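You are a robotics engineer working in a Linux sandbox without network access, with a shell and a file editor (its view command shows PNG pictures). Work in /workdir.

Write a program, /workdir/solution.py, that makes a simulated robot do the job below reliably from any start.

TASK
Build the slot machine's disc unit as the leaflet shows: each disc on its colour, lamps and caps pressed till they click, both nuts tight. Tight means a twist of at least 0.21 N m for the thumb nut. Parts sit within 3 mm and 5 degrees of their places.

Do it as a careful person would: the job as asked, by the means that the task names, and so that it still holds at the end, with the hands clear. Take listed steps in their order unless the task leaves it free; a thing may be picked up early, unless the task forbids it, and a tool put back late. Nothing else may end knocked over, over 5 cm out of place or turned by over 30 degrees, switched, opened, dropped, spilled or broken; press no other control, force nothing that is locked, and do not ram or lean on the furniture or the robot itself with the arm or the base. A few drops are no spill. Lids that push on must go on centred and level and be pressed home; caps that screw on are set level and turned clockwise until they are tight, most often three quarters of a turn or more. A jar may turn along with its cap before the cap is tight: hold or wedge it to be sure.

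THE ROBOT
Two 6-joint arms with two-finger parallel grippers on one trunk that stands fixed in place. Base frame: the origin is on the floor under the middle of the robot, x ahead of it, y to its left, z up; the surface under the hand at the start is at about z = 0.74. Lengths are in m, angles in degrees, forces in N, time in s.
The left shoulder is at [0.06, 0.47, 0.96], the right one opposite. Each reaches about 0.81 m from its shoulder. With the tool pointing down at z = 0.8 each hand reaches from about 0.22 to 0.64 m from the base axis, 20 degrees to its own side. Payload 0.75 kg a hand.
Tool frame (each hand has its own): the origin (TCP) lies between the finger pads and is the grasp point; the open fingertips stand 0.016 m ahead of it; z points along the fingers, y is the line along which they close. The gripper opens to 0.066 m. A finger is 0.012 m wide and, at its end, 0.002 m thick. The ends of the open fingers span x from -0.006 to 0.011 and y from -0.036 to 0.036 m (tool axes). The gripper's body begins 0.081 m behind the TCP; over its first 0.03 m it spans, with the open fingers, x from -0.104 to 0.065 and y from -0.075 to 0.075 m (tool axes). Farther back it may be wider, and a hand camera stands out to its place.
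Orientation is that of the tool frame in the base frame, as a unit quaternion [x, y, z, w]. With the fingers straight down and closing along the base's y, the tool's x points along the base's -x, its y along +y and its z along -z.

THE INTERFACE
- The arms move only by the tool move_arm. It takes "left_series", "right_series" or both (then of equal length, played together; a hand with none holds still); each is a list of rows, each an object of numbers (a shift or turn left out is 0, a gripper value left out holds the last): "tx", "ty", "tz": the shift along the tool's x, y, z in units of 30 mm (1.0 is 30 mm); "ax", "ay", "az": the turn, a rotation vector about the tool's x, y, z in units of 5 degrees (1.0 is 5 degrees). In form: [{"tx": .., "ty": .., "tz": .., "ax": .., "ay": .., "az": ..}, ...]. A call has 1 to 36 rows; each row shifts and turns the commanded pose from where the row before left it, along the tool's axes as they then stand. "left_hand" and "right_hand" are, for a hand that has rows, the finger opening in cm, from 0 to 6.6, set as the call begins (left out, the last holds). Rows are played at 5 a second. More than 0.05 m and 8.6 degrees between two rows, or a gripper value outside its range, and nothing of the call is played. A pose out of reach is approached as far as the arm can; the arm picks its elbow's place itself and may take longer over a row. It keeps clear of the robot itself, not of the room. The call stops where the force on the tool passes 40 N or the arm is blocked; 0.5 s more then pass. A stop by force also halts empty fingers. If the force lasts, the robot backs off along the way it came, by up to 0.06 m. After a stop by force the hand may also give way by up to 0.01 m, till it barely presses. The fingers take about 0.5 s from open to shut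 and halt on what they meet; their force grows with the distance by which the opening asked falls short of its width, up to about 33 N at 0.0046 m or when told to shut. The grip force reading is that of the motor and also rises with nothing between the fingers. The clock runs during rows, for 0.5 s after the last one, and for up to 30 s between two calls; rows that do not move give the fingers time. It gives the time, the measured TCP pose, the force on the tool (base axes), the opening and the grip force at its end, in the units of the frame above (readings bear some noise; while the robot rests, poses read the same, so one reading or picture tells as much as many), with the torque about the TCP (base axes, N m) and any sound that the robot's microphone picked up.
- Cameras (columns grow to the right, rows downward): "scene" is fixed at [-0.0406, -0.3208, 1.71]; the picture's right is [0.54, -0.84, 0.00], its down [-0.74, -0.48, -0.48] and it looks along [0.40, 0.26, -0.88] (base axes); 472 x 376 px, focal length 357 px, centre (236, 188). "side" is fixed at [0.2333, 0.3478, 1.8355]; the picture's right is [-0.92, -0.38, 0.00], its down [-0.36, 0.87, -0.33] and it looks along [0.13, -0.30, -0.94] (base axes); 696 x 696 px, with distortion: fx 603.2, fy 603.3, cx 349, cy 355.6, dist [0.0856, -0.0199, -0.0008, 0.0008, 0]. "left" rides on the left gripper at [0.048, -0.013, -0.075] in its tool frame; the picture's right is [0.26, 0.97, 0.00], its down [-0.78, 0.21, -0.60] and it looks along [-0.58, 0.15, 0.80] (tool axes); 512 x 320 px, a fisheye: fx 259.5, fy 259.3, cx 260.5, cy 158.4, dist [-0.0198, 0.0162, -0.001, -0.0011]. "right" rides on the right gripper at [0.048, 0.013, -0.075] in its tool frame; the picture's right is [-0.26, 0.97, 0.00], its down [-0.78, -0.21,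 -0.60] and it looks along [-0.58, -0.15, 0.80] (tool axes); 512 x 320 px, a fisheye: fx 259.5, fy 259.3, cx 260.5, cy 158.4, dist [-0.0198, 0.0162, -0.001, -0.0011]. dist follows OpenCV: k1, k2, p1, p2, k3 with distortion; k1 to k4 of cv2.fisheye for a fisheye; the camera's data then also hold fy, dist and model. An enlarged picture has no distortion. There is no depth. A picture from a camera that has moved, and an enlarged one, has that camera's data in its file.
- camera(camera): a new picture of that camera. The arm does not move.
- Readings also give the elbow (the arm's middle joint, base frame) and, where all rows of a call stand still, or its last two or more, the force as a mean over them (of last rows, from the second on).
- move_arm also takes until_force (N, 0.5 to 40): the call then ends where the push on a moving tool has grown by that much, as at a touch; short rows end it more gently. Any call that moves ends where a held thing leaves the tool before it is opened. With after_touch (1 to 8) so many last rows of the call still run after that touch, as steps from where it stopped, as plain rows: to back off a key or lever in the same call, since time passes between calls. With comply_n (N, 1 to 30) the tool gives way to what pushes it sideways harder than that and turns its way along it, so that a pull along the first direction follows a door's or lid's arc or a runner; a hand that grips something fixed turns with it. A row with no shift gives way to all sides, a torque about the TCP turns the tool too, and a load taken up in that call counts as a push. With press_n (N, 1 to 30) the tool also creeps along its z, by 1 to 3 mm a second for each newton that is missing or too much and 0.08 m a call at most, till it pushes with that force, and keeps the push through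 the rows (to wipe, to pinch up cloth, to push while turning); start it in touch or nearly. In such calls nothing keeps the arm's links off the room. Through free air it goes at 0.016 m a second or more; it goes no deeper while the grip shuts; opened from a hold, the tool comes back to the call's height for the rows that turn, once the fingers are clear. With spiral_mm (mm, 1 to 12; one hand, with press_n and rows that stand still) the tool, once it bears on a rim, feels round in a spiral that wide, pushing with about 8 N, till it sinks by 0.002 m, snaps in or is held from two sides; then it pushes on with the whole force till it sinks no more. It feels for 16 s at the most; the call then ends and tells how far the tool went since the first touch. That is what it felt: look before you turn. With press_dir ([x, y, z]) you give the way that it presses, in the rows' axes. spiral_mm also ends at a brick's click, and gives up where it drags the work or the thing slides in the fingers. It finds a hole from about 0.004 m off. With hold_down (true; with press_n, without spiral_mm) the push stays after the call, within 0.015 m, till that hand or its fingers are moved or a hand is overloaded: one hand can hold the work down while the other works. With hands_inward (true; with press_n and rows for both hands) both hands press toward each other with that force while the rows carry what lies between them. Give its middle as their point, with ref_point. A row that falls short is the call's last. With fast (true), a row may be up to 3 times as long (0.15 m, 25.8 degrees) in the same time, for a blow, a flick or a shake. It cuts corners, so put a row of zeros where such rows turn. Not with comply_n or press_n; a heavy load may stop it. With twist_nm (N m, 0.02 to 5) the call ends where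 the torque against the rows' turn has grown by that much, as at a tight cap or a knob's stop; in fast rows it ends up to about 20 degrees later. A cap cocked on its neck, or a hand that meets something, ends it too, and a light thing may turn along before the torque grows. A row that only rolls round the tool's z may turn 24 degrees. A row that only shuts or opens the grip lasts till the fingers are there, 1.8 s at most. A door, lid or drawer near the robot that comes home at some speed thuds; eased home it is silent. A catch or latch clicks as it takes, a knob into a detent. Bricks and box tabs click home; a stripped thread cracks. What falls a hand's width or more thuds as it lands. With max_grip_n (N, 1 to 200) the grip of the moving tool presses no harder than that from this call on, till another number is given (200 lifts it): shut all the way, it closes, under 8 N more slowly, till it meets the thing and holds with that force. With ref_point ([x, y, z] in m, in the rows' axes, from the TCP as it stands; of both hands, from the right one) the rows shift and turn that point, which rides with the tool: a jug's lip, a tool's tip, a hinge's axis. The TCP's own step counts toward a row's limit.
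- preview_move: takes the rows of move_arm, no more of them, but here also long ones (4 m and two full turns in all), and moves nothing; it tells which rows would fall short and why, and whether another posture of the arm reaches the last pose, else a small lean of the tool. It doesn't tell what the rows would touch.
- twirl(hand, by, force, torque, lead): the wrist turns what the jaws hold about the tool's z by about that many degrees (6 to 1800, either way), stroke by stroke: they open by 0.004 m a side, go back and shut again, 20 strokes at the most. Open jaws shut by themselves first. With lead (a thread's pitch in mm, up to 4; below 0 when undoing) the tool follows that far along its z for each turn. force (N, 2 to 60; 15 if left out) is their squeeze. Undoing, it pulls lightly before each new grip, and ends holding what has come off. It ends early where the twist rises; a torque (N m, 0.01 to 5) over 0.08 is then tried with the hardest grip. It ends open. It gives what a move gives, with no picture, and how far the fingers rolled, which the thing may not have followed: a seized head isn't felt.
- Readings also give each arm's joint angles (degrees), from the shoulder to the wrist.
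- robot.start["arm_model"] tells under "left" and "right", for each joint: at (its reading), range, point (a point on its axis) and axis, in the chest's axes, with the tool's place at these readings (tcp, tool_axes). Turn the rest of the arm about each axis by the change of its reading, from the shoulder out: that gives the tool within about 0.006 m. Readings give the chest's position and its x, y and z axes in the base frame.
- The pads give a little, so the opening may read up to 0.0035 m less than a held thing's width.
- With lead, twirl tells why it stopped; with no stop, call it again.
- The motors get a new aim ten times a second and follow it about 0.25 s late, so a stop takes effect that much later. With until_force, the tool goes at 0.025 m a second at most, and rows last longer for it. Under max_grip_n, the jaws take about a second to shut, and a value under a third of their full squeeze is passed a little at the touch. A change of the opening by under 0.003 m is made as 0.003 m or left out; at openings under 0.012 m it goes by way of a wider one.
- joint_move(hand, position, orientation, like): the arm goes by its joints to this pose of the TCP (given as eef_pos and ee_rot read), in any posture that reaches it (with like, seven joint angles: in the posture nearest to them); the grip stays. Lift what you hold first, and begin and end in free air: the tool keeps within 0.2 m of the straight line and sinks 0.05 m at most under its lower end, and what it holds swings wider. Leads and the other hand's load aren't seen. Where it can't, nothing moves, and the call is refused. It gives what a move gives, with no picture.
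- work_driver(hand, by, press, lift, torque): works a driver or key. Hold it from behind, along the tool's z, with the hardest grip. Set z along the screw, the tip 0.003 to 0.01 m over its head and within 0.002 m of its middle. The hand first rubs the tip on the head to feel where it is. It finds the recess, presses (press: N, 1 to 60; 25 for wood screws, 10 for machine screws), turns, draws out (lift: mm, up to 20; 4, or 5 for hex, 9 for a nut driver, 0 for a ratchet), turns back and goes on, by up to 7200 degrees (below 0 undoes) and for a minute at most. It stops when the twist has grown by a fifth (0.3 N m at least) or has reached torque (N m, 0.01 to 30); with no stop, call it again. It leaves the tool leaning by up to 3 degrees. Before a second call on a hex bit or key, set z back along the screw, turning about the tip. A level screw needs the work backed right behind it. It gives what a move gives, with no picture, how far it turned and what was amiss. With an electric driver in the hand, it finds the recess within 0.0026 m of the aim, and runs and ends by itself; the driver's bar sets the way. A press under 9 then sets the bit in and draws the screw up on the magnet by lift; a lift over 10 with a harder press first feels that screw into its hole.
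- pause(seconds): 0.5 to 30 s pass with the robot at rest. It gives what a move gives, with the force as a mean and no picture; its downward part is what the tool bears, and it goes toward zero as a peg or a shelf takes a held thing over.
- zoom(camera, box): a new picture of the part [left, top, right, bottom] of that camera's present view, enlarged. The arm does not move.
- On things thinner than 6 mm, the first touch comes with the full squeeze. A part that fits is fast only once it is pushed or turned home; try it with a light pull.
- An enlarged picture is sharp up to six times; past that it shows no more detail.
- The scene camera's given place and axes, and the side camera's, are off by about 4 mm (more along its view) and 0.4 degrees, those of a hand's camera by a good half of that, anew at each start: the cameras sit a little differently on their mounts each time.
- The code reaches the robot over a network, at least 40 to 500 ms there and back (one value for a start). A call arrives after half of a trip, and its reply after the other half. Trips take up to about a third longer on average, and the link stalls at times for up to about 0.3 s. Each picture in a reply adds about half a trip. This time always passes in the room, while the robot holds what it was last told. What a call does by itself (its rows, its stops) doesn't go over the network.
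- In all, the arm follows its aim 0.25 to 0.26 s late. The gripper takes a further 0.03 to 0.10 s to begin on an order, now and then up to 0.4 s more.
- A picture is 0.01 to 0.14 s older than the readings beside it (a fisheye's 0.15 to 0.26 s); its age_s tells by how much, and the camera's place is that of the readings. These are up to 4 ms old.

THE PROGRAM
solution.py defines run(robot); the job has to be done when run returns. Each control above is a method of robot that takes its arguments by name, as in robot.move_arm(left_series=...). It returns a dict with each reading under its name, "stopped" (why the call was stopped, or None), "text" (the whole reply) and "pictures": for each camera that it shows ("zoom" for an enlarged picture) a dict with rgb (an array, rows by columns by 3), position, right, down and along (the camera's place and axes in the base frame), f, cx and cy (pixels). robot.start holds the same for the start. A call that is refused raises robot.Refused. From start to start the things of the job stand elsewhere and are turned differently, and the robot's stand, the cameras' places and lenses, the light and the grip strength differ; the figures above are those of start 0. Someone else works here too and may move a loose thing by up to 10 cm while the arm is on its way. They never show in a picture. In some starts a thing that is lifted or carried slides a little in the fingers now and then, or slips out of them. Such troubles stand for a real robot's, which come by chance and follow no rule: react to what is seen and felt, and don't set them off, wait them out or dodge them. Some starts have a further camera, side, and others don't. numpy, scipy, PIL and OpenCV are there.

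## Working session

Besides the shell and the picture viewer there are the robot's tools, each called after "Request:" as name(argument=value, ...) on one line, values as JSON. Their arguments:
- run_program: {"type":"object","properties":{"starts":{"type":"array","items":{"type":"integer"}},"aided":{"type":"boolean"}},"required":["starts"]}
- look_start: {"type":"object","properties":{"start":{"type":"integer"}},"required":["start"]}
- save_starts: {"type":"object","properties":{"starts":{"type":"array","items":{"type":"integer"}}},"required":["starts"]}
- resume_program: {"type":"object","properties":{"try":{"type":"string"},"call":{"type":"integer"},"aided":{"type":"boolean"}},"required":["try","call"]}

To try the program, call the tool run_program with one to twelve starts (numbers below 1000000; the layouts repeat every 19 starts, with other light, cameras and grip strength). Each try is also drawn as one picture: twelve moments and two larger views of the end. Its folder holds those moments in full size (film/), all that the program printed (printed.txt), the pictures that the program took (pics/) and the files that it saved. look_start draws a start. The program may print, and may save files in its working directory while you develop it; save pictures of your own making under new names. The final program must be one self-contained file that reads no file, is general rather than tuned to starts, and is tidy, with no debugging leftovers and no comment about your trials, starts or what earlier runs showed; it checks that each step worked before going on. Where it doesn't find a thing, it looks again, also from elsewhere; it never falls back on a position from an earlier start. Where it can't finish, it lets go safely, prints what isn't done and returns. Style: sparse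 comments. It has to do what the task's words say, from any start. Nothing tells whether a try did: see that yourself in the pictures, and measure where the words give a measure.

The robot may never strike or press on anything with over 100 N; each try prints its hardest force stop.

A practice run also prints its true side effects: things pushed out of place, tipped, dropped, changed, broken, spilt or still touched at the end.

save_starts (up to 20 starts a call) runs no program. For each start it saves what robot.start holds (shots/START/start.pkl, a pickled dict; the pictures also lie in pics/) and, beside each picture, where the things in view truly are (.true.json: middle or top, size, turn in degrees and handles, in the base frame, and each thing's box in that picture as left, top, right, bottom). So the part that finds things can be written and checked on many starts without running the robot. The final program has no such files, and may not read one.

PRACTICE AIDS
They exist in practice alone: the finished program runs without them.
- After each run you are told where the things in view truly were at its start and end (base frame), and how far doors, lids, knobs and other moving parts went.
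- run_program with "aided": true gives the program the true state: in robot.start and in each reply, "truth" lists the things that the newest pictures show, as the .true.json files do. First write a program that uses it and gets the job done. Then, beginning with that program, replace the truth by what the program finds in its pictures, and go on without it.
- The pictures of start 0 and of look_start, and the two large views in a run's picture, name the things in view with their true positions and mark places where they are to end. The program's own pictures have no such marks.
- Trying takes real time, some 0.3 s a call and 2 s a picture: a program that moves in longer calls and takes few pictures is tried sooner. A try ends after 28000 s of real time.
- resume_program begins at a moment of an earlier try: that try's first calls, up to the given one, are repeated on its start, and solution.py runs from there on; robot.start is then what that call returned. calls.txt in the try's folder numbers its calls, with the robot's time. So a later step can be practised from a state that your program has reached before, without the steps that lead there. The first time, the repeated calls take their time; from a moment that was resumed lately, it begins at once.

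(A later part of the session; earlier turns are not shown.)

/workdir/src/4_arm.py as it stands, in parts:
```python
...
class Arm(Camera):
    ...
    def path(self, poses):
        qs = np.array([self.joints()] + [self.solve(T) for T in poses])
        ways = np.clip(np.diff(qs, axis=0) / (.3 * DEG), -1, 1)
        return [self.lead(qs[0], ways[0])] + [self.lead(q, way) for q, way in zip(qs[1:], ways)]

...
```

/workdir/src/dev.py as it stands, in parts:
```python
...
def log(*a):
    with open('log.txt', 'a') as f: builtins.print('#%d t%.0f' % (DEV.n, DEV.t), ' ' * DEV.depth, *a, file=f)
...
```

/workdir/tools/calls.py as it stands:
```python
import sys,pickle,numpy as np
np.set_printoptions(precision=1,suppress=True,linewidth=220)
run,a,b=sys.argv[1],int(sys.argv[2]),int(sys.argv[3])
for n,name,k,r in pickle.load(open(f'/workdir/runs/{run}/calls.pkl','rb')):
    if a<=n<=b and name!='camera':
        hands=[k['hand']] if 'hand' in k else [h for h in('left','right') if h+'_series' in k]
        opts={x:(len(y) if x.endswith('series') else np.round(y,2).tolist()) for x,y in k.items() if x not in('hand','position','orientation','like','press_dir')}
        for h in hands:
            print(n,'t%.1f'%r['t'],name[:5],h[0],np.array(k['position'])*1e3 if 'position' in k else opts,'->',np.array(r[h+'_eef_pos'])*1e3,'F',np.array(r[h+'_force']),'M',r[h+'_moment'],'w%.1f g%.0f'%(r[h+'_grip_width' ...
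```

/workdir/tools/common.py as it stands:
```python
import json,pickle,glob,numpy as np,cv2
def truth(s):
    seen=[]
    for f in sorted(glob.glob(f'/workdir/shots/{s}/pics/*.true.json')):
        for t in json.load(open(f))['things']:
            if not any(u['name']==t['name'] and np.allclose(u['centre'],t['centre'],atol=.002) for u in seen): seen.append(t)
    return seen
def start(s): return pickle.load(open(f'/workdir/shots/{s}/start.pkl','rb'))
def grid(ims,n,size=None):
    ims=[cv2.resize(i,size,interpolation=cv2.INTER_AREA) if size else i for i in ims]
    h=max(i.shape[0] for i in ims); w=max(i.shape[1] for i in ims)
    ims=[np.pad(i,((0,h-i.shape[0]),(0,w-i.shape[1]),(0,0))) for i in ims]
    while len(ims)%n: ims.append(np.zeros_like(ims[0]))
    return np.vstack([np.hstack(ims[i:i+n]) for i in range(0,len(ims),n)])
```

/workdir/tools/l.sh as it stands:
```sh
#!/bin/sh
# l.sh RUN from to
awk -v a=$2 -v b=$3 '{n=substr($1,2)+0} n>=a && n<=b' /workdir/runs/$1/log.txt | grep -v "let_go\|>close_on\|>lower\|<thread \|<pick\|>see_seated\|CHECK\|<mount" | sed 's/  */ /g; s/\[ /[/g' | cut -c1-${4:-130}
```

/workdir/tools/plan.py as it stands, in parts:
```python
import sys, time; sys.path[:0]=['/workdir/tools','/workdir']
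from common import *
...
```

Request:
run_program(starts=[0,1,2,3,5,8,10,12,13,14,15,18], aided=true)

```text
start 0: the program ran to its end; ended at 1515 s after 1038 calls; force stops 0; side effects: none; picture: runs/024_start0/film.png
truly, at the start (base frame, m): disc chassis middle [0.503, -0.001, 0.781], turned 83.0 degrees; fruit disc middle [0.73, 0.376, 0.755], turned 157.0 degrees; fruit disc middle [0.429, 0.376, 0.755], turned 133.0 degrees; fruit disc middle [0.568, 0.274, 0.755], turned 166.0 degrees; window bar middle [0.34, 0.092, 0.757], turned -107.0 degrees; spacer middle [0.324, -0.281, 0.758], turned -114.0 degrees; spacer middle [0.282, -0.376, 0.758], turned -114.0 degrees; lamp middle [0.416, -0.322, 0.753], turned -114.0 degrees; hub cap middle [0.37, -0.301, 0.752], turned -114.0 degrees; lamp middle [0.395, -0.369, 0.753], turned -114.0 degrees; hub cap middle [0.349, -0.349, 0.752], turned -114.0 degrees; lamp middle [0.374, -0.417, 0.753], turned -114.0 degrees; hub cap middle [0.328, -0.396, 0.752], turned -114.0 degrees; thumb nut middle [0.279, -0.261, 0.751], turned -114.0 degrees; thumb nut middle [0.237, -0.356, 0.751], turned -114.0 degrees; wooden rest middle [0.34, 0.092, 0.747], turned -107.0 degrees
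truly, at the end (base frame, m): disc chassis middle [0.501, 0.0, 0.781], turned 84.0 degrees; fruit disc middle [0.486, -0.11, 0.798], turned 144.0 degrees; fruit disc middle [0.499, 0.0, 0.798], turned 159.0 degrees; fruit disc middle [0.511, 0.109, 0.798], turned 149.0 degrees; window bar middle [0.532, -0.004, 0.804], turned -96.0 degrees; spacer middle [0.512, -0.188, 0.787], turned -127.0 degrees; spacer middle [0.553, 0.18, 0.787], turned -42.0 degrees; lamp middle [0.52, -0.113, 0.783], turned -173.0 degrees; hub cap middle [0.486, -0.109, 0.822], turned -106.0 degrees; lamp middle [0.544, 0.106, 0.783], turned -12.0 degrees; hub cap middle [0.498, 0.0, 0.822], turned -33.0 degrees; lamp middle [0.532, -0.004, 0.783], turned 1.0 degrees; hub cap middle [0.51, 0.109, 0.822], turned -41.0 degrees; thumb nut middle [0.512, -0.188, 0.814], turned -101.0 degrees; thumb nut middle [0.552, 0.18, 0.814], turned -144.0 degrees; parts tray middle [0.326, -0.339, 0.746], turned -114.0 degrees
#339 Trouble: the cap is not where it was
#574 Trouble: the bar does not lie on the spacers
#1038 The disc unit is built.

start 1: the program ran to its end; ended at 1518 s after 1047 calls; force stops 0; side effects: none; picture: runs/024_start1/film.png
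truly, at the start (base frame, m): disc chassis middle [0.459, 0.101, 0.781], turned -85.0 degrees; fruit disc middle [0.387, 0.534, 0.755], turned -45.0 degrees; fruit disc middle [0.451, 0.385, 0.755], turned -171.0 degrees; fruit disc middle [0.669, 0.403, 0.755], turned 39.0 degrees; window bar middle [0.295, 0.173, 0.757], turned -77.0 degrees; spacer middle [0.515, -0.178, 0.758], turned -95.0 degrees; spacer middle [0.506, -0.281, 0.758], turned -95.0 degrees; lamp middle [0.614, -0.186, 0.753], turned -95.0 degrees; hub cap middle [0.564, -0.182, 0.752], turned -95.0 degrees; lamp middle [0.61, -0.237, 0.753], turned -95.0 degrees; hub cap middle [0.56, -0.233, 0.752], turned -95.0 degrees; lamp middle [0.606, -0.289, 0.753], turned -95.0 degrees; hub cap middle [0.556, -0.285, 0.752], turned -95.0 degrees; thumb nut middle [0.465, -0.174, 0.751], turned -95.0 degrees; thumb nut middle [0.457, -0.277, 0.751], turned -95.0 degrees; wooden rest middle [0.295, 0.173, 0.747], turned -77.0 degrees
truly, at the end (base frame, m): disc chassis middle [0.458, 0.101, 0.781], turned -85.0 degrees; fruit disc middle [0.451, 0.211, 0.798], turned -97.0 degrees; fruit disc middle [0.461, 0.101, 0.798], turned 159.0 degrees; fruit disc middle [0.471, -0.008, 0.798], turned -3.0 degrees; window bar middle [0.427, 0.098, 0.804], turned -85.0 degrees; spacer middle [0.444, -0.086, 0.787], turned -82.0 degrees; spacer middle [0.411, 0.282, 0.787], turned -9.0 degrees; lamp middle [0.427, 0.098, 0.783], turned -36.0 degrees; hub cap middle [0.471, -0.008, 0.822], turned -92.0 degrees; lamp middle [0.437, -0.011, 0.783], turned -62.0 degrees; hub cap middle [0.461, 0.101, 0.822], turned -20.0 degrees; lamp middle [0.417, 0.208, 0.783], turned -13.0 degrees; hub cap middle [0.451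, 0.211, 0.822], turned -25.0 degrees; thumb nut middle [0.411, 0.282, 0.814], turned -19.0 degrees; thumb nut middle [0.443, -0.086, 0.814], turned -50.0 degrees; wooden rest middle [0.295, 0.173, 0.747], turned -77.0 degrees
#16 Trouble: the left camera does not make out the chassis
#460 Trouble: the cap is not where it was
#514 Trouble: the spacer is not where it was
#580 Trouble: the spacer is not where it was
#1047 The disc unit is built.

start 2: the program ran to its end; ended at 1324 s after 910 calls; force stops 0; side effects: none; picture: runs/024_start2/film.png
truly, at the start (base frame, m): disc chassis middle [0.461, 0.061, 0.781], turned -97.0 degrees; fruit disc middle [0.323, 0.527, 0.755], turned 84.0 degrees; fruit disc middle [0.286, 0.358, 0.755], turned -8.0 degrees; fruit disc middle [0.533, 0.414, 0.755], turned 68.0 degrees; window bar middle [0.257, 0.019, 0.757], turned -75.0 degrees; spacer middle [0.476, -0.301, 0.758], turned -53.0 degrees; spacer middle [0.538, -0.384, 0.758], turned -53.0 degrees; lamp middle [0.556, -0.241, 0.753], turned -53.0 degrees; hub cap middle [0.516, -0.271, 0.752], turned -53.0 degrees; lamp middle [0.587, -0.283, 0.753], turned -53.0 degrees; hub cap middle [0.547, -0.313, 0.752], turned -53.0 degrees; lamp middle [0.618, -0.324, 0.753], turned -53.0 degrees; hub cap middle [0.578, -0.354, 0.752], turned -53.0 degrees; thumb nut middle [0.436, -0.331, 0.751], turned -53.0 degrees; thumb nut middle [0.498, -0.414, 0.751], turned -53.0 degrees; wooden rest middle [0.257, 0.019, 0.747], turned -75.0 degrees
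truly, at the end (base frame, m): disc chassis middle [0.46, 0.061, 0.781], turned -97.0 degrees; fruit disc middle [0.478, 0.17, 0.798], turned 33.0 degrees; fruit disc middle [0.463, 0.061, 0.798], turned -102.0 degrees; fruit disc middle [0.45, -0.048, 0.798], turned -26.0 degrees; window bar middle [0.429, 0.065, 0.804], turned -97.0 degrees; spacer middle [0.453, 0.248, 0.787], turned 31.0 degrees; spacer middle [0.406, -0.119, 0.787], turned -20.0 degrees; lamp middle [0.444, 0.174, 0.783], turned 32.0 degrees; hub cap middle [0.449, -0.048, 0.822], turned -26.0 degrees; lamp middle [0.43, 0.065, 0.783], turned 29.0 degrees; hub cap middle [0.477, 0.17, 0.822], turned 27.0 degrees; lamp middle [0.416, -0.044, 0.783], turned -36.0 degrees; hub cap middle [0.463, 0.061, 0.822], turned 33.0 degrees; thumb nut middle [0.406, -0.118, 0.814], turned -4.0 degrees; thumb nut middle [0.453, 0.249, 0.814], turned 61.0 degrees; parts tray middle [0.527, -0.328, 0.746], turned -53.0 degrees
#910 The disc unit is built.

start 3: the program ran to its end; ended at 1390 s after 1027 calls; force stops 0; side effects: none; picture: runs/024_start3/film.png
truly, at the start (base frame, m): disc chassis middle [0.478, 0.107, 0.781], turned -110.0 degrees; fruit disc middle [0.564, 0.575, 0.755], turned -168.0 degrees; fruit disc middle [0.465, 0.413, 0.755], turned -60.0 degrees; fruit disc middle [0.708, 0.343, 0.755], turned -34.0 degrees; window bar middle [0.303, 0.116, 0.757], turned -101.0 degrees; spacer middle [0.312, -0.181, 0.758], turned -93.0 degrees; spacer middle [0.307, -0.285, 0.758], turned -93.0 degrees; lamp middle [0.412, -0.186, 0.753], turned -93.0 degrees; hub cap middle [0.362, -0.183, 0.752], turned -93.0 degrees; lamp middle [0.409, -0.238, 0.753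], turned -93.0 degrees; hub cap middle [0.36, -0.235, 0.752], turned -93.0 degrees; lamp middle [0.407, -0.29, 0.753], turned -93.0 degrees; hub cap middle [0.357, -0.287, 0.752], turned -93.0 degrees; thumb nut middle [0.262, -0.179, 0.751], turned -93.0 degrees; thumb nut middle [0.257, -0.283, 0.751], turned -93.0 degrees; wooden rest middle [0.303, 0.116, 0.747], turned -101.0 degrees
truly, at the end (base frame, m): disc chassis middle [0.477, 0.108, 0.781], turned -110.0 degrees; fruit disc middle [0.517, 0.21, 0.798], turned 150.0 degrees; fruit disc middle [0.48, 0.106, 0.798], turned -93.0 degrees; fruit disc middle [0.442, 0.003, 0.798], turned -88.0 degrees; window bar middle [0.447, 0.118, 0.804], turned -110.0 degrees; spacer middle [0.51, 0.293, 0.787], turned -89.0 degrees; spacer middle [0.385, -0.055, 0.787], turned -76.0 degrees; lamp middle [0.448, 0.118, 0.783], turned -119.0 degrees; hub cap middle [0.48, 0.107, 0.822], turned -127.0 degrees; lamp middle [0.41, 0.015, 0.783], turned -41.0 degrees; hub cap middle [0.442, 0.003, 0.822], turned -19.0 degrees; lamp middle [0.485, 0.222, 0.783], turned -20.0 degrees; hub cap middle [0.517, 0.21, 0.822], turned -22.0 degrees; thumb nut middle [0.51, 0.292, 0.814], turned -69.0 degrees; thumb nut middle [0.385, -0.056, 0.814], turned -75.0 degrees; parts tray middle [0.335, -0.234, 0.746], turned -93.0 degrees
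#412 Trouble: the cap is not where it was
#427 Trouble: the cap is not where it was
#1027 The disc unit is built.

start 5: the program ran to its end; ended at 1391 s after 808 calls; force stops 0; side effects: none; picture: runs/024_start5/film.png
truly, at the start (base frame, m): disc chassis middle [0.414, 0.052, 0.781], turned -100.0 degrees; fruit disc middle [0.36, 0.477, 0.755], turned -115.0 degrees; fruit disc middle [0.459, 0.383, 0.755], turned -73.0 degrees; fruit disc middle [0.65, 0.367, 0.755], turned -138.0 degrees; window bar middle [0.258, 0.042, 0.757], turned -107.0 degrees; spacer middle [0.416, -0.246, 0.758], turned -89.0 degrees; spacer middle [0.418, -0.35, 0.758], turned -89.0 degrees; lamp middle [0.516, -0.244, 0.753], turned -89.0 degrees; hub cap middle [0.466, -0.245, 0.752], turned -89.0 degrees; lamp middle [0.517, -0.296, 0.753], turned -89.0 degrees; hub cap middle [0.467, -0.297, 0.752], turned -89.0 degrees; lamp middle [0.518, -0.348, 0.753], turned -89.0 degrees; hub cap middle [0.468, -0.349, 0.752], turned -89.0 degrees; thumb nut middle [0.366, -0.247, 0.751], turned -89.0 degrees; thumb nut middle [0.368, -0.351, 0.751], turned -89.0 degrees; parts tray middle [0.442, -0.298, 0.746], turned -89.0 degrees
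truly, at the end (base frame, m): disc chassis middle [0.412, 0.052, 0.781], turned -99.0 degrees; fruit disc middle [0.433, 0.16, 0.798], turned -151.0 degrees; fruit disc middle [0.415, 0.052, 0.798], turned -115.0 degrees; fruit disc middle [0.397, -0.057, 0.798], turned 177.0 degrees; window bar middle [0.382, 0.057, 0.804], turned -99.0 degrees; spacer middle [0.352, -0.125, 0.787], turned -70.0 degrees; spacer middle [0.412, 0.24, 0.787], turned -10.0 degrees; lamp middle [0.382, 0.057, 0.783], turned -88.0 degrees; hub cap middle [0.415, 0.052, 0.822], turned -106.0 degrees; lamp middle [0.399, 0.166, 0.783], turned 1.0 degrees; hub cap middle [0.397, -0.057, 0.822], turned -62.0 degrees; lamp middle [0.364, -0.051, 0.783], turned -66.0 degrees; hub cap middle [0.433, 0.16, 0.822], turned -7.0 degrees; thumb nut middle [0.412, 0.24, 0.814], turned -36.0 degrees; thumb nut middle [0.351, -0.125, 0.814], turned -36.0 degrees; parts tray middle [0.442, -0.298, 0.746], turned -89.0 degrees
#808 The disc unit is built.

start 8: the program ran to its end; ended at 504 s after 321 calls; force stops 0; side effects: none; picture: runs/024_start8/film.png
truly, at the start (base frame, m): disc chassis middle [0.531, 0.072, 0.781], turned 73.0 degrees; fruit disc middle [0.515, 0.448, 0.755], turned -95.0 degrees; fruit disc middle [0.391, 0.338, 0.755], turned -78.0 degrees; fruit disc middle [0.661, 0.381, 0.755], turned 119.0 degrees; window bar middle [0.365, 0.049, 0.757], turned -100.0 degrees; spacer middle [0.373, -0.248, 0.758], turned -109.0 degrees; spacer middle [0.338, -0.347, 0.758], turned -109.0 degrees; lamp middle [0.467, -0.281, 0.753], turned -109.0 degrees; hub cap middle [0.42, -0.265, 0.752], turned -109.0 degrees; lamp middle [0.45, -0.33, 0.753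], turned -109.0 degrees; hub cap middle [0.403, -0.314, 0.752], turned -109.0 degrees; lamp middle [0.433, -0.379, 0.753], turned -109.0 degrees; hub cap middle [0.386, -0.363, 0.752], turned -109.0 degrees; thumb nut middle [0.325, -0.232, 0.751], turned -109.0 degrees; thumb nut middle [0.291, -0.33, 0.751], turned -109.0 degrees; wooden rest middle [0.365, 0.049, 0.747], turned -100.0 degrees
truly, at the end (base frame, m): disc chassis middle [0.531, 0.072, 0.781], turned 73.0 degrees; fruit disc middle [0.515, 0.448, 0.755], turned -95.0 degrees; fruit disc middle [0.391, 0.338, 0.755], turned -78.0 degrees; fruit disc middle [0.661, 0.381, 0.755], turned 119.0 degrees; window bar middle [0.365, 0.049, 0.757], turned -100.0 degrees; spacer middle [0.373, -0.248, 0.758], turned -109.0 degrees; spacer middle [0.338, -0.347, 0.758], turned -109.0 degrees; lamp middle [0.528, -0.042, 0.783], turned -92.0 degrees; hub cap middle [0.42, -0.265, 0.752], turned -109.0 degrees; lamp middle [0.343, -0.1, 0.769], turned -74.0 degrees; hub cap middle [0.403, -0.314, 0.752], turned -109.0 degrees; lamp middle [0.433, -0.379, 0.753], turned -109.0 degrees; hub cap middle [0.386, -0.363, 0.752], turned -109.0 degrees; thumb nut middle [0.325, -0.232, 0.751], turned -109.0 degrees; thumb nut middle [0.291, -0.33, 0.751], turned -109.0 degrees; parts tray middle [0.379, -0.306, 0.746], turned -109.0 degrees
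#158 Trouble: the lamp has slipped
#192 Trouble: the lamp has slipped
#232 Trouble: the lamp has slipped
#269 Trouble: the lamp has slipped
#309 Trouble: the lamp has slipped
#321 Not done: the lamp at +0 mm along the chassis; the lamp at +110 mm along the chassis; the disc at -110 mm along the chassis; the disc at +0 mm along the chassis; the disc at +110 mm along the chassis; the cap at -110 mm along the chassis; the cap at +0 mm along the chassis; the cap at +110 mm along the chassis; the spacer at -185 mm along the chassis; the spacer at +185 mm along the chassis; the bar at +0 mm along the chassis; the nut at -185 mm along the chassis; the nut at +185 mm along the chassis

start 10: the program ran to its end; ended at 698 s after 415 calls; force stops 0; side effects: none; picture: runs/024_start10/film.png
truly, at the start (base frame, m): disc chassis middle [0.413, -0.095, 0.781], turned -96.0 degrees; fruit disc middle [0.338, 0.408, 0.755], turned -156.0 degrees; fruit disc middle [0.354, 0.267, 0.755], turned -92.0 degrees; fruit disc middle [0.611, 0.157, 0.755], turned -110.0 degrees; window bar middle [0.254, -0.072, 0.757], turned -92.0 degrees; spacer middle [0.344, -0.368, 0.758], turned -103.0 degrees; spacer middle [0.32, -0.47, 0.758], turned -103.0 degrees; lamp middle [0.441, -0.391, 0.753], turned -103.0 degrees; hub cap middle [0.393, -0.38, 0.752], turned -103.0 degrees; lamp middle [0.43, -0.442, 0.753], turned -103.0 degrees; hub cap middle [0.381, -0.43, 0.752], turned -103.0 degrees; lamp middle [0.418, -0.492, 0.753], turned -103.0 degrees; hub cap middle [0.369, -0.481, 0.752], turned -103.0 degrees; thumb nut middle [0.295, -0.357, 0.751], turned -103.0 degrees; thumb nut middle [0.272, -0.458, 0.751], turned -103.0 degrees; wooden rest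 middle [0.254, -0.072, 0.747], turned -92.0 degrees
truly, at the end (base frame, m): disc chassis middle [0.413, -0.095, 0.781], turned -96.0 degrees; fruit disc middle [0.428, 0.014, 0.798], turned 93.0 degrees; fruit disc middle [0.416, -0.096, 0.798], turned -160.0 degrees; fruit disc middle [0.611, 0.159, 0.755], turned -100.0 degrees; window bar middle [0.254, -0.072, 0.757], turned -92.0 degrees; spacer middle [0.344, -0.368, 0.758], turned -103.0 degrees; spacer middle [0.32, -0.47, 0.758], turned -103.0 degrees; lamp middle [0.394, 0.018, 0.783], turned 0.0 degrees; hub cap middle [0.393, -0.38, 0.752], turned -103.0 degrees; lamp middle [0.382, -0.092, 0.783], turned -89.0 degrees; hub cap middle [0.381, -0.43, 0.752], turned -103.0 degrees; lamp middle [0.37, -0.201, 0.783], turned -89.0 degrees; hub cap middle [0.369, -0.481, 0.752], turned -103.0 degrees; thumb nut middle [0.295, -0.357, 0.751], turned -103.0 degrees; thumb nut middle [0.272, -0.458, 0.751], turned -103.0 degrees; parts tray middle [0.356, -0.425, 0.746], turned -103.0 degrees
#268 Trouble: the bar is not where it was
#301 Trouble: the bar is not where it was
#334 Trouble: the bar is not where it was
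#367 Trouble: the bar is not where it was
#400 Trouble: the bar is not where it was
#415 Not done: the disc at +110 mm along the chassis; the cap at -110 mm along the chassis; the cap at +0 mm along the chassis; the cap at +110 mm along the chassis; the spacer at -185 mm along the chassis; the spacer at +185 mm along the chassis; the bar at +0 mm along the chassis; the nut at -185 mm along the chassis; the nut at +185 mm along the chassis

start 12: the program ran to its end; ended at 1282 s after 860 calls; force stops 0; side effects: none; picture: runs/024_start12/film.png
truly, at the start (base frame, m): disc chassis middle [0.418, -0.034, 0.781], turned -94.0 degrees; fruit disc middle [0.524, 0.477, 0.755], turned 134.0 degrees; fruit disc middle [0.456, 0.339, 0.755], turned -5.0 degrees; fruit disc middle [0.679, 0.269, 0.755], turned -81.0 degrees; window bar middle [0.261, 0.011, 0.757], turned -106.0 degrees; spacer middle [0.275, -0.321, 0.758], turned -103.0 degrees; spacer middle [0.252, -0.422, 0.758], turned -103.0 degrees; lamp middle [0.373, -0.343, 0.753], turned -103.0 degrees; hub cap middle [0.324, -0.332, 0.752], turned -103.0 degrees; lamp middle [0.361, -0.394, 0.753], turned -103.0 degrees; hub cap middle [0.312, -0.383, 0.752], turned -103.0 degrees; lamp middle [0.349, -0.445, 0.753], turned -103.0 degrees; hub cap middle [0.301, -0.433, 0.752], turned -103.0 degrees; thumb nut middle [0.227, -0.309, 0.751], turned -103.0 degrees; thumb nut middle [0.203, -0.411, 0.751], turned -103.0 degrees; wooden rest middle [0.261, 0.011, 0.747], turned -106.0 degrees
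truly, at the end (base frame, m): disc chassis middle [0.415, -0.034, 0.781], turned -94.0 degrees; fruit disc middle [0.426, 0.075, 0.798], turned 87.0 degrees; fruit disc middle [0.419, -0.035, 0.798], turned 15.0 degrees; fruit disc middle [0.411, -0.144, 0.798], turned -90.0 degrees; window bar middle [0.384, -0.031, 0.804], turned -94.0 degrees; spacer middle [0.397, 0.153, 0.787], turned -44.0 degrees; spacer middle [0.371, -0.216, 0.787], turned -74.0 degrees; lamp middle [0.392, 0.078, 0.783], turned -126.0 degrees; hub cap middle [0.426, 0.075, 0.822], turned -135.0 degrees; lamp middle [0.384, -0.032, 0.783], turned -93.0 degrees; hub cap middle [0.418, -0.034, 0.822], turned -160.0 degrees; lamp middle [0.377, -0.142, 0.783], turned -96.0 degrees; hub cap middle [0.411, -0.144, 0.822], turned -69.0 degrees; thumb nut middle [0.397, 0.152, 0.814], turned -21.0 degrees; thumb nut middle [0.372, -0.217, 0.814], turned -48.0 degrees; parts tray middle [0.288, -0.377, 0.746], turned -103.0 degrees
#860 The disc unit is built.

start 13: the program ran to its end; ended at 1343 s after 922 calls; force stops 0; side effects: none; picture: runs/024_start13/film.png
truly, at the start (base frame, m): disc chassis middle [0.493, -0.036, 0.781], turned -91.0 degrees; fruit disc middle [0.59, 0.46, 0.755], turned -60.0 degrees; fruit disc middle [0.519, 0.298, 0.755], turned -155.0 degrees; fruit disc middle [0.691, 0.246, 0.755], turned -71.0 degrees; window bar middle [0.337, -0.01, 0.757], turned -95.0 degrees; spacer middle [0.331, -0.325, 0.758], turned -101.0 degrees; spacer middle [0.311, -0.427, 0.758], turned -101.0 degrees; lamp middle [0.429, -0.345, 0.753], turned -101.0 degrees; hub cap middle [0.38, -0.335, 0.752], turned -101.0 degrees; lamp middle [0.419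, -0.396, 0.753], turned -101.0 degrees; hub cap middle [0.37, -0.386, 0.752], turned -101.0 degrees; lamp middle [0.409, -0.447, 0.753], turned -101.0 degrees; hub cap middle [0.36, -0.437, 0.752], turned -101.0 degrees; thumb nut middle [0.282, -0.315, 0.751], turned -101.0 degrees; thumb nut middle [0.262, -0.417, 0.751], turned -101.0 degrees; wooden rest middle [0.337, -0.01, 0.747], turned -95.0 degrees
truly, at the end (base frame, m): disc chassis middle [0.489, -0.035, 0.781], turned -90.0 degrees; fruit disc middle [0.493, 0.075, 0.798], turned -102.0 degrees; fruit disc middle [0.492, -0.035, 0.798], turned -138.0 degrees; fruit disc middle [0.492, -0.145, 0.798], turned -180.0 degrees; window bar middle [0.457, -0.035, 0.804], turned -90.0 degrees; spacer middle [0.459, 0.15, 0.787], turned -49.0 degrees; spacer middle [0.458, -0.22, 0.787], turned -79.0 degrees; lamp middle [0.458, -0.035, 0.783], turned -117.0 degrees; hub cap middle [0.493, 0.075, 0.822], turned -43.0 degrees; lamp middle [0.458, -0.145, 0.783], turned -88.0 degrees; hub cap middle [0.492, -0.035, 0.822], turned -130.0 degrees; lamp middle [0.459, 0.075, 0.783], turned -98.0 degrees; hub cap middle [0.492, -0.145, 0.822], turned -74.0 degrees; thumb nut middle [0.459, 0.15, 0.814], turned -127.0 degrees; thumb nut middle [0.457, -0.22, 0.814], turned -59.0 degrees; parts tray middle [0.345, -0.381, 0.746], turned -101.0 degrees
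#229 Trouble: the bar is not where it was
#547 Trouble: the bar does not lie on the spacers
#922 The disc unit is built.

start 14: the program ran to its end; ended at 1377 s after 1023 calls; force stops 0; side effects: none; picture: runs/024_start14/film.png
truly, at the start (base frame, m): disc chassis middle [0.361, 0.062, 0.781], turned -84.0 degrees; fruit disc middle [0.426, 0.504, 0.755], turned 99.0 degrees; fruit disc middle [0.25, 0.411, 0.755], turned 24.0 degrees; fruit disc middle [0.514, 0.381, 0.755], turned 6.0 degrees; window bar middle [0.22, 0.116, 0.757], turned -90.0 degrees; spacer middle [0.361, -0.283, 0.758], turned -50.0 degrees; spacer middle [0.427, -0.363, 0.758], turned -50.0 degrees; lamp middle [0.437, -0.219, 0.753], turned -50.0 degrees; hub cap middle [0.399, -0.251, 0.752], turned -50.0 degrees; lamp middle [0.471, -0.259, 0.753], turned -50.0 degrees; hub cap middle [0.432, -0.291, 0.752], turned -50.0 degrees; lamp middle [0.504, -0.299, 0.753], turned -50.0 degrees; hub cap middle [0.466, -0.331, 0.752], turned -50.0 degrees; thumb nut middle [0.322, -0.315, 0.751], turned -50.0 degrees; thumb nut middle [0.389, -0.395, 0.751], turned -50.0 degrees; wooden rest middle [0.22, 0.116, 0.747], turned -90.0 degrees
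truly, at the end (base frame, m): disc chassis middle [0.361, 0.062, 0.781], turned -84.0 degrees; fruit disc middle [0.352, 0.172, 0.798], turned 49.0 degrees; fruit disc middle [0.364, 0.062, 0.798], turned -57.0 degrees; fruit disc middle [0.375, -0.047, 0.798], turned 6.0 degrees; window bar middle [0.329, 0.059, 0.804], turned -84.0 degrees; spacer middle [0.349, -0.125, 0.787], turned -32.0 degrees; spacer middle [0.311, 0.242, 0.787], turned 20.0 degrees; lamp middle [0.341, -0.051, 0.783], turned -42.0 degrees; hub cap middle [0.375, -0.047, 0.822], turned -29.0 degrees; lamp middle [0.33, 0.059, 0.783], turned 13.0 degrees; hub cap middle [0.352, 0.172, 0.822], turned 43.0 degrees; lamp middle [0.318, 0.168, 0.783], turned 47.0 degrees; hub cap middle [0.364, 0.062, 0.822], turned 35.0 degrees; thumb nut middle [0.349, -0.125, 0.814], turned -6.0 degrees; thumb nut middle [0.31, 0.243, 0.814], turned -53.0 degrees; parts tray middle [0.413, -0.307, 0.746], turned -50.0 degrees
#370 Trouble: the cap is not where it was
#554 Trouble: the bar does not lie on the spacers
#594 Trouble: the bar does not lie on the spacers
#637 Trouble: the bar does not lie on the spacers
#683 Trouble: the nut is not where it was
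#875 Trouble: the nut is not where it was
#1023 The disc unit is built.

start 15: the program ran to its end; ended at 1224 s after 857 calls; force stops 0; side effects: none; picture: runs/024_start15/film.png
truly, at the start (base frame, m): disc chassis middle [0.402, -0.066, 0.781], turned -98.0 degrees; fruit disc middle [0.587, 0.323, 0.755], turned 78.0 degrees; fruit disc middle [0.401, 0.237, 0.755], turned -71.0 degrees; fruit disc middle [0.612, 0.183, 0.755], turned 88.0 degrees; window bar middle [0.251, -0.039, 0.757], turned -102.0 degrees; spacer middle [0.249, -0.323, 0.758], turned -92.0 degrees; spacer middle [0.246, -0.427, 0.758], turned -92.0 degrees; lamp middle [0.349, -0.326, 0.753], turned -92.0 degrees; hub cap middle [0.299, -0.324, 0.752], turned -92.0 degrees; lamp middle [0.347, -0.378, 0.753], turned -92.0 degrees; hub cap middle [0.297, -0.376, 0.752], turned -92.0 degrees; lamp middle [0.346, -0.429, 0.753], turned -92.0 degrees; hub cap middle [0.296, -0.428, 0.752], turned -92.0 degrees; thumb nut middle [0.199, -0.321, 0.751], turned -92.0 degrees; thumb nut middle [0.196, -0.425, 0.751], turned -92.0 degrees; parts tray middle [0.272, -0.375, 0.746], turned -92.0 degrees
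truly, at the end (base frame, m): disc chassis middle [0.401, -0.066, 0.781], turned -98.0 degrees; fruit disc middle [0.419, 0.043, 0.798], turned 48.0 degrees; fruit disc middle [0.404, -0.066, 0.798], turned -34.0 degrees; fruit disc middle [0.39, -0.175, 0.798], turned 97.0 degrees; window bar middle [0.37, -0.061, 0.804], turned -98.0 degrees; spacer middle [0.395, 0.122, 0.787], turned -142.0 degrees; spacer middle [0.345, -0.245, 0.787], turned -71.0 degrees; lamp middle [0.385, 0.047, 0.783], turned -137.0 degrees; hub cap middle [0.419, 0.043, 0.822], turned -144.0 degrees; lamp middle [0.37, -0.062, 0.783], turned -87.0 degrees; hub cap middle [0.404, -0.066, 0.822], turned -64.0 degrees; lamp middle [0.356, -0.171, 0.783], turned -85.0 degrees; hub cap middle [0.389, -0.175, 0.822], turned -61.0 degrees; thumb nut middle [0.395, 0.122, 0.814], turned -44.0 degrees; thumb nut middle [0.346, -0.245, 0.814], turned -34.0 degrees; parts tray middle [0.272, -0.375, 0.746], turned -92.0 degrees
#154 Trouble: the red disc is not where it was
#487 Trouble: the bar does not lie on the spacers
#857 The disc unit is built.

start 18: the program ran to its end; ended at 1380 s after 1077 calls; force stops 0; side effects: none; picture: runs/024_start18/film.png
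truly, at the start (base frame, m): disc chassis middle [0.522, 0.049, 0.781], turned -108.0 degrees; fruit disc middle [0.494, 0.525, 0.755], turned -17.0 degrees; fruit disc middle [0.411, 0.373, 0.755], turned -71.0 degrees; fruit disc middle [0.578, 0.372, 0.755], turned -79.0 degrees; window bar middle [0.352, 0.076, 0.757], turned -100.0 degrees; spacer middle [0.344, -0.223, 0.758], turned -96.0 degrees; spacer middle [0.332, -0.327, 0.758], turned -96.0 degrees; lamp middle [0.443, -0.234, 0.753], turned -96.0 degrees; hub cap middle [0.393, -0.229, 0.752], turned -96.0 degrees; lamp middle [0.437, -0.286, 0.753], turned -96.0 degrees; hub cap middle [0.388, -0.281, 0.752], turned -96.0 degrees; lamp middle [0.432, -0.338, 0.753], turned -96.0 degrees; hub cap middle [0.382, -0.332, 0.752], turned -96.0 degrees; thumb nut middle [0.294, -0.218, 0.751], turned -96.0 degrees; thumb nut middle [0.283, -0.321, 0.751], turned -96.0 degrees; wooden rest middle [0.352, 0.076, 0.747], turned -100.0 degrees
truly, at the end (base frame, m): disc chassis middle [0.518, 0.047, 0.781], turned -108.0 degrees; fruit disc middle [0.553, 0.152, 0.798], turned -101.0 degrees; fruit disc middle [0.52, 0.047, 0.798], turned -156.0 degrees; fruit disc middle [0.487, -0.058, 0.798], turned -73.0 degrees; window bar middle [0.488, 0.057, 0.804], turned -108.0 degrees; spacer middle [0.545, 0.233, 0.787], turned -47.0 degrees; spacer middle [0.432, -0.119, 0.787], turned -78.0 degrees; lamp middle [0.488, 0.057, 0.783], turned -121.0 degrees; hub cap middle [0.554, 0.151, 0.822], turned -46.0 degrees; lamp middle [0.521, 0.162, 0.783], turned -40.0 degrees; hub cap middle [0.487, -0.058, 0.822], turned -20.0 degrees; lamp middle [0.455, -0.048, 0.783], turned -38.0 degrees; hub cap middle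 [0.52, 0.046, 0.822], turned -41.0 degrees; thumb nut middle [0.544, 0.233, 0.814], turned -94.0 degrees; thumb nut middle [0.432, -0.12, 0.814], turned -68.0 degrees; parts tray middle [0.363, -0.278, 0.746], turned -96.0 degrees
#1077 The disc unit is built.
```

```bash
cd /workdir; cat > tools/troubles.sh <<'E'
#!/bin/sh
for d in "$@"; do grep -v "let_go\|>close_on\|>lower\|<thread \|<pick\|>see_seated\|CHECK\|<mount" /workdir/runs/$d/log.txt | grep -B${B:-2} "Trouble" | sed 's/  */ /g; s/\[ /[/g; s/ mm along the chassis//' | cut -c1-112 | grep -v "^--" | sed "s/^/${d#*start} /" | head -${N:-99}; done
E
chmod +x tools/troubles.sh; N=3 tools/troubles.sh 024_start{8,10}; tools/troubles.sh 024_start{0,1,3,13,14,15}
```

```text
8 #158 t237 fit lamp nothing 11
8 #158 t237 fit lamp 0.70 n16 s1.1 [2.9 1.2 -0.3 -0.4 0.6 0. ] err [1.3 5.5 -0.1] z 0.793 tilt 0.8/1
8 #158 t237 PRINT Trouble: the lamp has slipped
10 #267 t422 fit bar 1.00 n17 s0.2 [0.3 0.1 -0.1 0. -0. 0.2] err [1.3 0.1 -0.1] z 0.757 tilt 0.0/0
10 #268 t422 fit bar nothing 5
10 #268 t422 PRINT Trouble: the bar is not where it was
0 #339 t446 fit cap nothing 129
0 #339 t446 fit cap nothing 129
0 #339 t446 PRINT Trouble: the cap is not where it was
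0 #574 t768 fit red disc 0.86 n136 s1.6 [0.2 -0. -0.7 0.2 0. -0. ] err [3.1 4. -1.3] z 0.798 tilt 0.5/0
0 #574 t768 fit bar 0.95 n269 s1.0 [0.1 0.3 0.3 0.1 -0. 0. ] err [2.9 3.3 -0.4] z 0.810 tilt 0.1/0
0 #574 t768 PRINT Trouble: the bar does not lie on the spacers
1 #14 t20 fit chassis 0.64 n298 s1.9 [5.6 -5.2 1.8 -3. -2.8 3. ] err [-12.4 107.6 1.8] z 0.781 tilt 4.1/0
1 #16 t24 fit chassis 0.26 n113 s1.4 [10.9 -0.9 5. -1.7 -1.6 3.5] err [-7.8 102.5 5. ] z 0.781 tilt 2.4/0
1 #16 t24 PRINT Trouble: the left camera does not make out the chassis
1 #460 t579 fit cap 0.01 n1 s0.9 [-1.8 1.6 1.8 0. 0. 0. ] err [-4.2 -100. 1.3] z 0.752 tilt 0.0/0
1 #460 t579 fit cap 0.05 n6 s4.3 [6. -21. -0.3 -0. -0. -0. ] err [3.7 -122.6 -0.7] z 0.752 tilt 0.0/0
1 #460 t579 PRINT Trouble: the cap is not where it was
1 #514 t652 fit spacer 1.00 n24 s0.7 [-0.6 0.3 0.6 0. 0. 0. ] err [6.2 1.6 -0.1] z 0.758 tilt 0.0/0
1 #514 t652 fit spacer 1.00 n24 s0.3 [-0.6 0.2 0.6 -0. -0. -0. ] err [6.2 1.6 -0.1] z 0.758 tilt 0.0/0
1 #514 t652 PRINT Trouble: the spacer is not where it was
1 #580 t745 fit spacer nothing 186
1 #580 t745 fit spacer 0.01 n2 s3.7 [7.9 17. -0.7 0. 0. 0. ] err [5.3 -84.9 -1. ] z 0.758 tilt 0.0/0
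1 #580 t745 PRINT Trouble: the spacer is not where it was
3 #412 t473 fit cap 0.11 n14 s4.7 [-7.9 2.6 13. 0. 0. 0. ] err [-9.7 -50.2 12.8] z 0.752 tilt 0.0/0
3 #412 t473 fit cap 0.18 n21 s5.5 [-5. 17.3 13.6 0.1 -0. 0. ] err [-6.7 -35.5 13.4] z 0.752 tilt 0.1/0
3 #412 t473 PRINT Trouble: the cap is not where it was
3 #427 t504 fit cap nothing 0
3 #427 t504 fit cap nothing 0
3 #427 t504 PRINT Trouble: the cap is not where it was
13 #228 t288 fit bar nothing 1
13 #229 t288 fit bar nothing 0
13 #229 t288 PRINT Trouble: the bar is not where it was
13 #547 t696 fit green disc 0.94 n195 s1.4 [-0.6 0.4 -0.8 0. 0.1 -0. ] err [-0.4 3.4 -1.1] z 0.798 tilt 0.3/0
13 #547 t696 fit bar 0.94 n246 s0.9 [-0.2 -0.1 0.3 -0. 0. 0. ] err [0.3 1.6 -0.3] z 0.810 tilt 0.1/0
13 #547 t696 PRINT Trouble: the bar does not lie on the spacers
14 #370 t396 fit cap nothing 119
14 #370 t396 fit cap 0.01 n1 s3.6 [11.9 13.6 0.3 0. -0. -0. ] err [78.5 -66. -0.4] z 0.752 tilt 0.0/0
14 #370 t396 PRINT Trouble: the cap is not where it was
14 #554 t624 fit green disc 0.97 n152 s1.2 [-0.6 0.4 -0.6 0. 0.1 -0. ] err [2.4 1.6 -0.8] z 0.798 tilt 0.2/0
14 #554 t624 fit bar 0.97 n245 s1.8 [-0.6 -0.2 0. 0. 0.1 0. ] err [2.4 1.1 -0. ] z 0.807 tilt 1.0/1
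14 #554 t624 PRINT Trouble: the bar does not lie on the spacers
14 #594 t675 fit green disc 0.93 n170 s1.1 [-0.6 -0. -0.7 0. 0. 0. ] err [2.6 1.5 -1. ] z 0.798 tilt 0.3/0
14 #594 t675 fit bar 0.94 n233 s2.4 [-0.8 -0.4 0.7 -0. 0.1 0.1] err [2.9 0.2 -0.2] z 0.810 tilt 0.2/0
14 #594 t675 PRINT Trouble: the bar does not lie on the spacers
14 #637 t730 fit green disc 0.98 n159 s1.2 [-0.7 0.4 -0.7 0. 0.1 -0. ] err [2.6 1.6 -1. ] z 0.798 tilt 0.3/0
14 #637 t730 fit bar 0.91 n219 s0.9 [-0.4 -0. 0.4 0. 0. -0. ] err [2.9 0.3 -0.1] z 0.810 tilt 0.1/0
14 #637 t730 PRINT Trouble: the bar does not lie on the spacers
14 #683 t795 fit nut nothing 0
14 #683 t795 fit nut nothing 0
14 #683 t795 PRINT Trouble: the nut is not where it was
14 #875 t1111 fit nut nothing 138
14 #875 t1111 fit nut 0.11 n14 s5.2 [16.1 -14.9 6. -0. -0. -0. ] err [83.2 -93.9 6.3] z 0.751 tilt 0.0/0
14 #875 t1111 PRINT Trouble: the nut is not where it was
15 #154 t186 fit red disc 0.03 n15 s2.4 [-2.8 -1.1 -1.2 -0. 0.1 -0. ] err [70.6 17.8 -1.2] z 0.755 tilt 0.1/0
15 #154 t186 fit red disc 0.04 n18 s1.1 [-4.7 1.6 0.5 -0. -0. 0. ] err [68.7 20.4 0.5] z 0.755 tilt 0.1/0
15 #154 t186 PRINT Trouble: the red disc is not where it was
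15 #487 t583 fit green disc 0.99 n142 s1.2 [-0.7 0.4 -0.7 0. 0. -0. ] err [0.5 3.4 -1.1] z 0.798 tilt 0.2/0
15 #487 t583 fit bar 0.97 n235 s1.0 [-0.3 -0.2 0.5 -0. 0. -0. ] err [0.3 2.4 -0.2] z 0.810 tilt 0.1/0
15 #487 t583 PRINT Trouble: the bar does not lie on the spacers
```

```bash
cd /workdir && cat > tools/v.py <<'E'
import sys; sys.path[:0]=['/workdir/tools']
from common import *
ims=[]
for a in sys.argv[2:]:
    run,ns=a.split(':')
    for n in ns.split(','):
        im=cv2.imread(f'/workdir/runs/{run}/v{int(n):04d}.jpg'); s=int(sys.argv[1])/max(im.shape[:2])
        im=cv2.resize(im,None,fx=s,fy=s,interpolation=cv2.INTER_AREA); cv2.putText(im,run[9:]+':'+n,(4,14),0,.5,(0,255,255),1); ims.append(im)
cv2.imwrite('/tmp/v.png',grid(ims,min(len(ims),1400//int(sys.argv[1]))))
E
python3 tools/v.py 340 024_start8:158 024_start10:267,268 024_start1:514 024_start3:427 024_start14:683 024_start13:547 024_start1:4; tools/l.sh 024_start13 505 547 | grep -v "disc"; python3 tools/calls.py 024_start13 534 545
```

```text
#505 t647 <lower r w15.9 g30 F[0. -1.1 6.7] Mz0.09 h0.9
#509 t651 fit chassis 0.96 n128 s1.9 [-0.2 -0.1 0.1 0. 0.1 -0. ] err [0.4 2.7 0.1] z 0.781 tilt 0.1/0
#509 t651 fit spacer 0.96 n96 s0.4 [-0.1 0.1 0.2 0.1 -0.1 0. ] err [0.7 2.2 0. ] z 0.787 tilt 0.2/0
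#509 t651 <see_seated 0.375 
#509 t651 >mount the bar at +0 
#509 t651 >grasp_bar .
#511 t656 fit bar 0.94 n254 s0.8 [0.4 0.4 -0.4 -0. -0.1 0. ] err [-0.4 1.3 -0.6] z 0.757 tilt 0.0/0
#513 t661 fit bar 0.99 n266 s1.2 [0. -0.2 -0. -0. 0.1 -0.1] err [-0.3 1.5 -0.2] z 0.757 tilt 0.1/0
#516 t664 approach 1 True [0.2 -0. -0.3]
#517 t664 fit bar 0.91 n202 s1.2 [-0.3 0. -0.6 -0. -0. 0.1] err [-0.4 1.3 -0.7] z 0.757 tilt 0.0/0
#522 t669 approach 1 True [-0.1 0.1 -0.1]
#523 t669 fit bar 1.00 n228 s0.6 [-0.1 -0. -0.2 -0. 0. -0. ] err [-0.5 1.5 -0.4] z 0.757 tilt 0.1/0
#527 t674 <grasp_bar 
#527 t674 >thread_bar T . 3.14
#527 t674 >carry_bar T T
#528 t678 <carry_bar l w35.5 g32 F[0. 0.9 2.4] Mz-0.08 h64.6 r w35.5 g32 F[1.2 0.3 1.9] Mz-0.03 h65.6
#529 t678 fit bar 0.96 n205 s0.7 [-0.1 -0.4 0.5 -0. 0.2 -0.1] err [-0.6 2.1 0.1] z 0.840 tilt 0.1/0
#529 t678 fit chassis 0.89 n126 s1.1 [0.4 -0.1 -0.3 -0. 0. 0. ] err [0.2 2.3 -0.3] z 0.781 tilt 0.1/0
#530 t678 fit bar 0.95 n208 s0.3 [0. -0.2 -0. -0.1 0.1 -0.2] err [-0.9 2.2 0.6] z 0.840 tilt 0.0/0
#530 t678 fit chassis 1.00 n145 s1.8 [-0.4 -0.4 0.5 0. 0.1 0.1] err [-0.3 2.9 0.5] z 0.781 tilt 0.1/0
#535 t685 approach 1 True [-0.1 0.5 -1.3] [-0.1 0.6 -0.3]
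#536 t685 fit bar 0.97 n209 s0.4 [0.2 0.2 -0.2 -0. 0. -0. ] err [-0.3 1.9 -0.2] z 0.823 tilt 0.3/0
#536 t685 fit chassis 0.98 n123 s2.1 [0.4 0.3 -0.7 -0. 0.1 -0. ] err [0.3 2.3 -0.7] z 0.781 tilt 0.1/0
#537 t685 fit bar 0.98 n211 s1.5 [0.1 0.6 -1.1 0.2 0.2 0.3] err [-0.2 1.9 0.3] z 0.823 tilt 0.1/0
#537 t685 fit chassis 0.99 n129 s1.6 [-0.4 -0.3 0.4 0. 0.1 0.1] err [-0.1 2.9 0.4] z 0.781 tilt 0.1/0
#540 t690 <lower l w35.5 g33 F[1.4 -1.7 14.4] Mz0.09 h34.6 r w35.5 g32 F[-0.6 -0.7 15.3] Mz-0.08 h35.0
#540 t690 <thread_bar l w35.5 g33 F[1.4 -1.7 14.4] Mz0.09 h34.6 r w35.5 g32 F[-0.6 -0.7 15.3] Mz-0.08 h35.0
#546 t696 fit bar 0.93 n237 s4.9 [0.8 -0.6 6. 0.1 -0. -0. ] err [0.3 1.9 -0.1] z 0.810 tilt 0.1/0
#546 t696 fit chassis 0.93 n194 s1.3 [0.5 0.2 -0.2 0.1 0. -0.1] err [0.3 2.3 -0.2] z 0.781 tilt 0.1/0
#546 t696 fit bar 0.79 n204 s1.8 [0.7 0.2 1.5 -0.1 0.1 0. ] err [0.3 1.1 -0.7] z 0.810 tilt 0.0/0
#547 t696 fit bar 0.94 n247 s2.8 [1.2 0.1 1.3 -0. 0.1 -0.1] err [0.3 1.7 -0.3] z 0.810 tilt 0.1/0
#547 t696 fit chassis 0.91 n204 s1.0 [-0.1 -0.3 0.2 0. 0. 0. ] err [-0.1 2.6 0.2] z 0.781 tilt 0.1/0
#547 t696 fit bar 0.94 n246 s0.9 [-0.2 -0.1 0.3 -0. 0. 0. ] err [0.3 1.6 -0.3] z 0.810 tilt 0.1/0
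#547 t696 PRINT Trouble: the bar does not lie on the spacers
534 t683.2 move_ l {'left_series': 4, 'right_series': 4} -> [463.  135.2 844.5] F [-0.5  0.5  1.1] M [-0.17, 0.02, -0.01] w35.5 g32  
534 t683.2 move_ r {'left_series': 4, 'right_series': 4} -> [ 460.8 -208.9  844.4] F [0.9 0.3 2. ] M [0.03, -0.05, 0.11] w35.5 g32  
535 t684.8 move_ l {'left_series': 5, 'right_series': 5} -> [463.  135.1 834.7] F [ 1.2 -0.7  2.1] M [0.0, 0.3, 0.03] w35.5 g32  
535 t684.8 move_ r {'left_series': 5, 'right_series': 5} -> [ 460.  -209.   834.3] F [0.6 0.6 1.8] M [0.03, -0.14, 0.01] w35.5 g32  
538 t687.1 move_ l {'left_series': 4, 'right_series': 4} -> [463.3 135.4 829.6] F [ 0.6 -1.7  1.1] M [0.09, -0.02, -0.05] w35.5 g32  
538 t687.1 move_ r {'left_series': 4, 'right_series': 4} -> [ 460.3 -209.   828.6] F [2.  1.1 2.1] M [0.06, 0.1, 0.0] w35.5 g32  
539 t688.5 move_ l {'left_series': 4, 'right_series': 4} -> [463.1 135.2 822.3] F [ 0.9 -1.1  2.1] M [0.02, 0.09, 0.08] w35.5 g32  
539 t688.5 move_ r {'left_series': 4, 'right_series': 4} -> [ 460.  -208.8  820.9] F [ 0.3 -0.1  4.2] M [-0.1, 0.08, -0.05] w35.5 g33  
540 t690.0 move_ l {'left_series': 4, 'right_series': 4} -> [464.1 135.4 821.1] F [ 1.4 -1.7 14.4] M [0.31, 0.23, 0.09] w35.5 g33  
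540 t690.0 move_ r {'left_series': 4, 'right_series': 4} -> [ 460.5 -208.9  820.7] F [-0.6 -0.7 15.3] M [-0.24, 0.25, -0.08] w35.5 g32  
541 t690.9 joint l [467.9 130.7 836.2] -> [464.1 135.4 821.4] F [ 0.8 -1.2  2.9] M [-0.03, -0.11, 0.09] w35.5 g32  
542 t691.8 joint r [ 465.4 -206.1  833.4] -> [ 460.4 -208.8  820.8] F [-2.   0.   0.1] M [0.12, -0.31, 0.01] w35.5 g32  
543 t693.5 move_ l {'left_series': 4, 'right_series': 4, 'left_hand': 4.5, 'right_hand': 4.5} -> [464.5 135.1 821.6] F [ 1.1 -0.8 -1.3] M [0.08, 0.06, -0.01] w45.5 g0  
543 t693.5 move_ r {'left_series': 4, 'right_series': 4, 'left_hand': 4.5, 'right_hand': 4.5} -> [ 460.7 -208.6  820.8] F [ 1.4  1.3 -1.6] M [0.07, -0.05, -0.08] w45.5 g0  
544 t695.0 move_ l {'left_series': 4} -> [464.  135.3 862.1] F [-0.7  0.9 -3.8] M [0.01, -0.08, 0.07] w45.5 g0  
545 t696.4 move_ r {'right_series': 4} -> [ 460.3 -208.7  861.7] F [-0.8  0.3 -4.1] M [-0.01, -0.1, -0.02] w45.5 g0  
```

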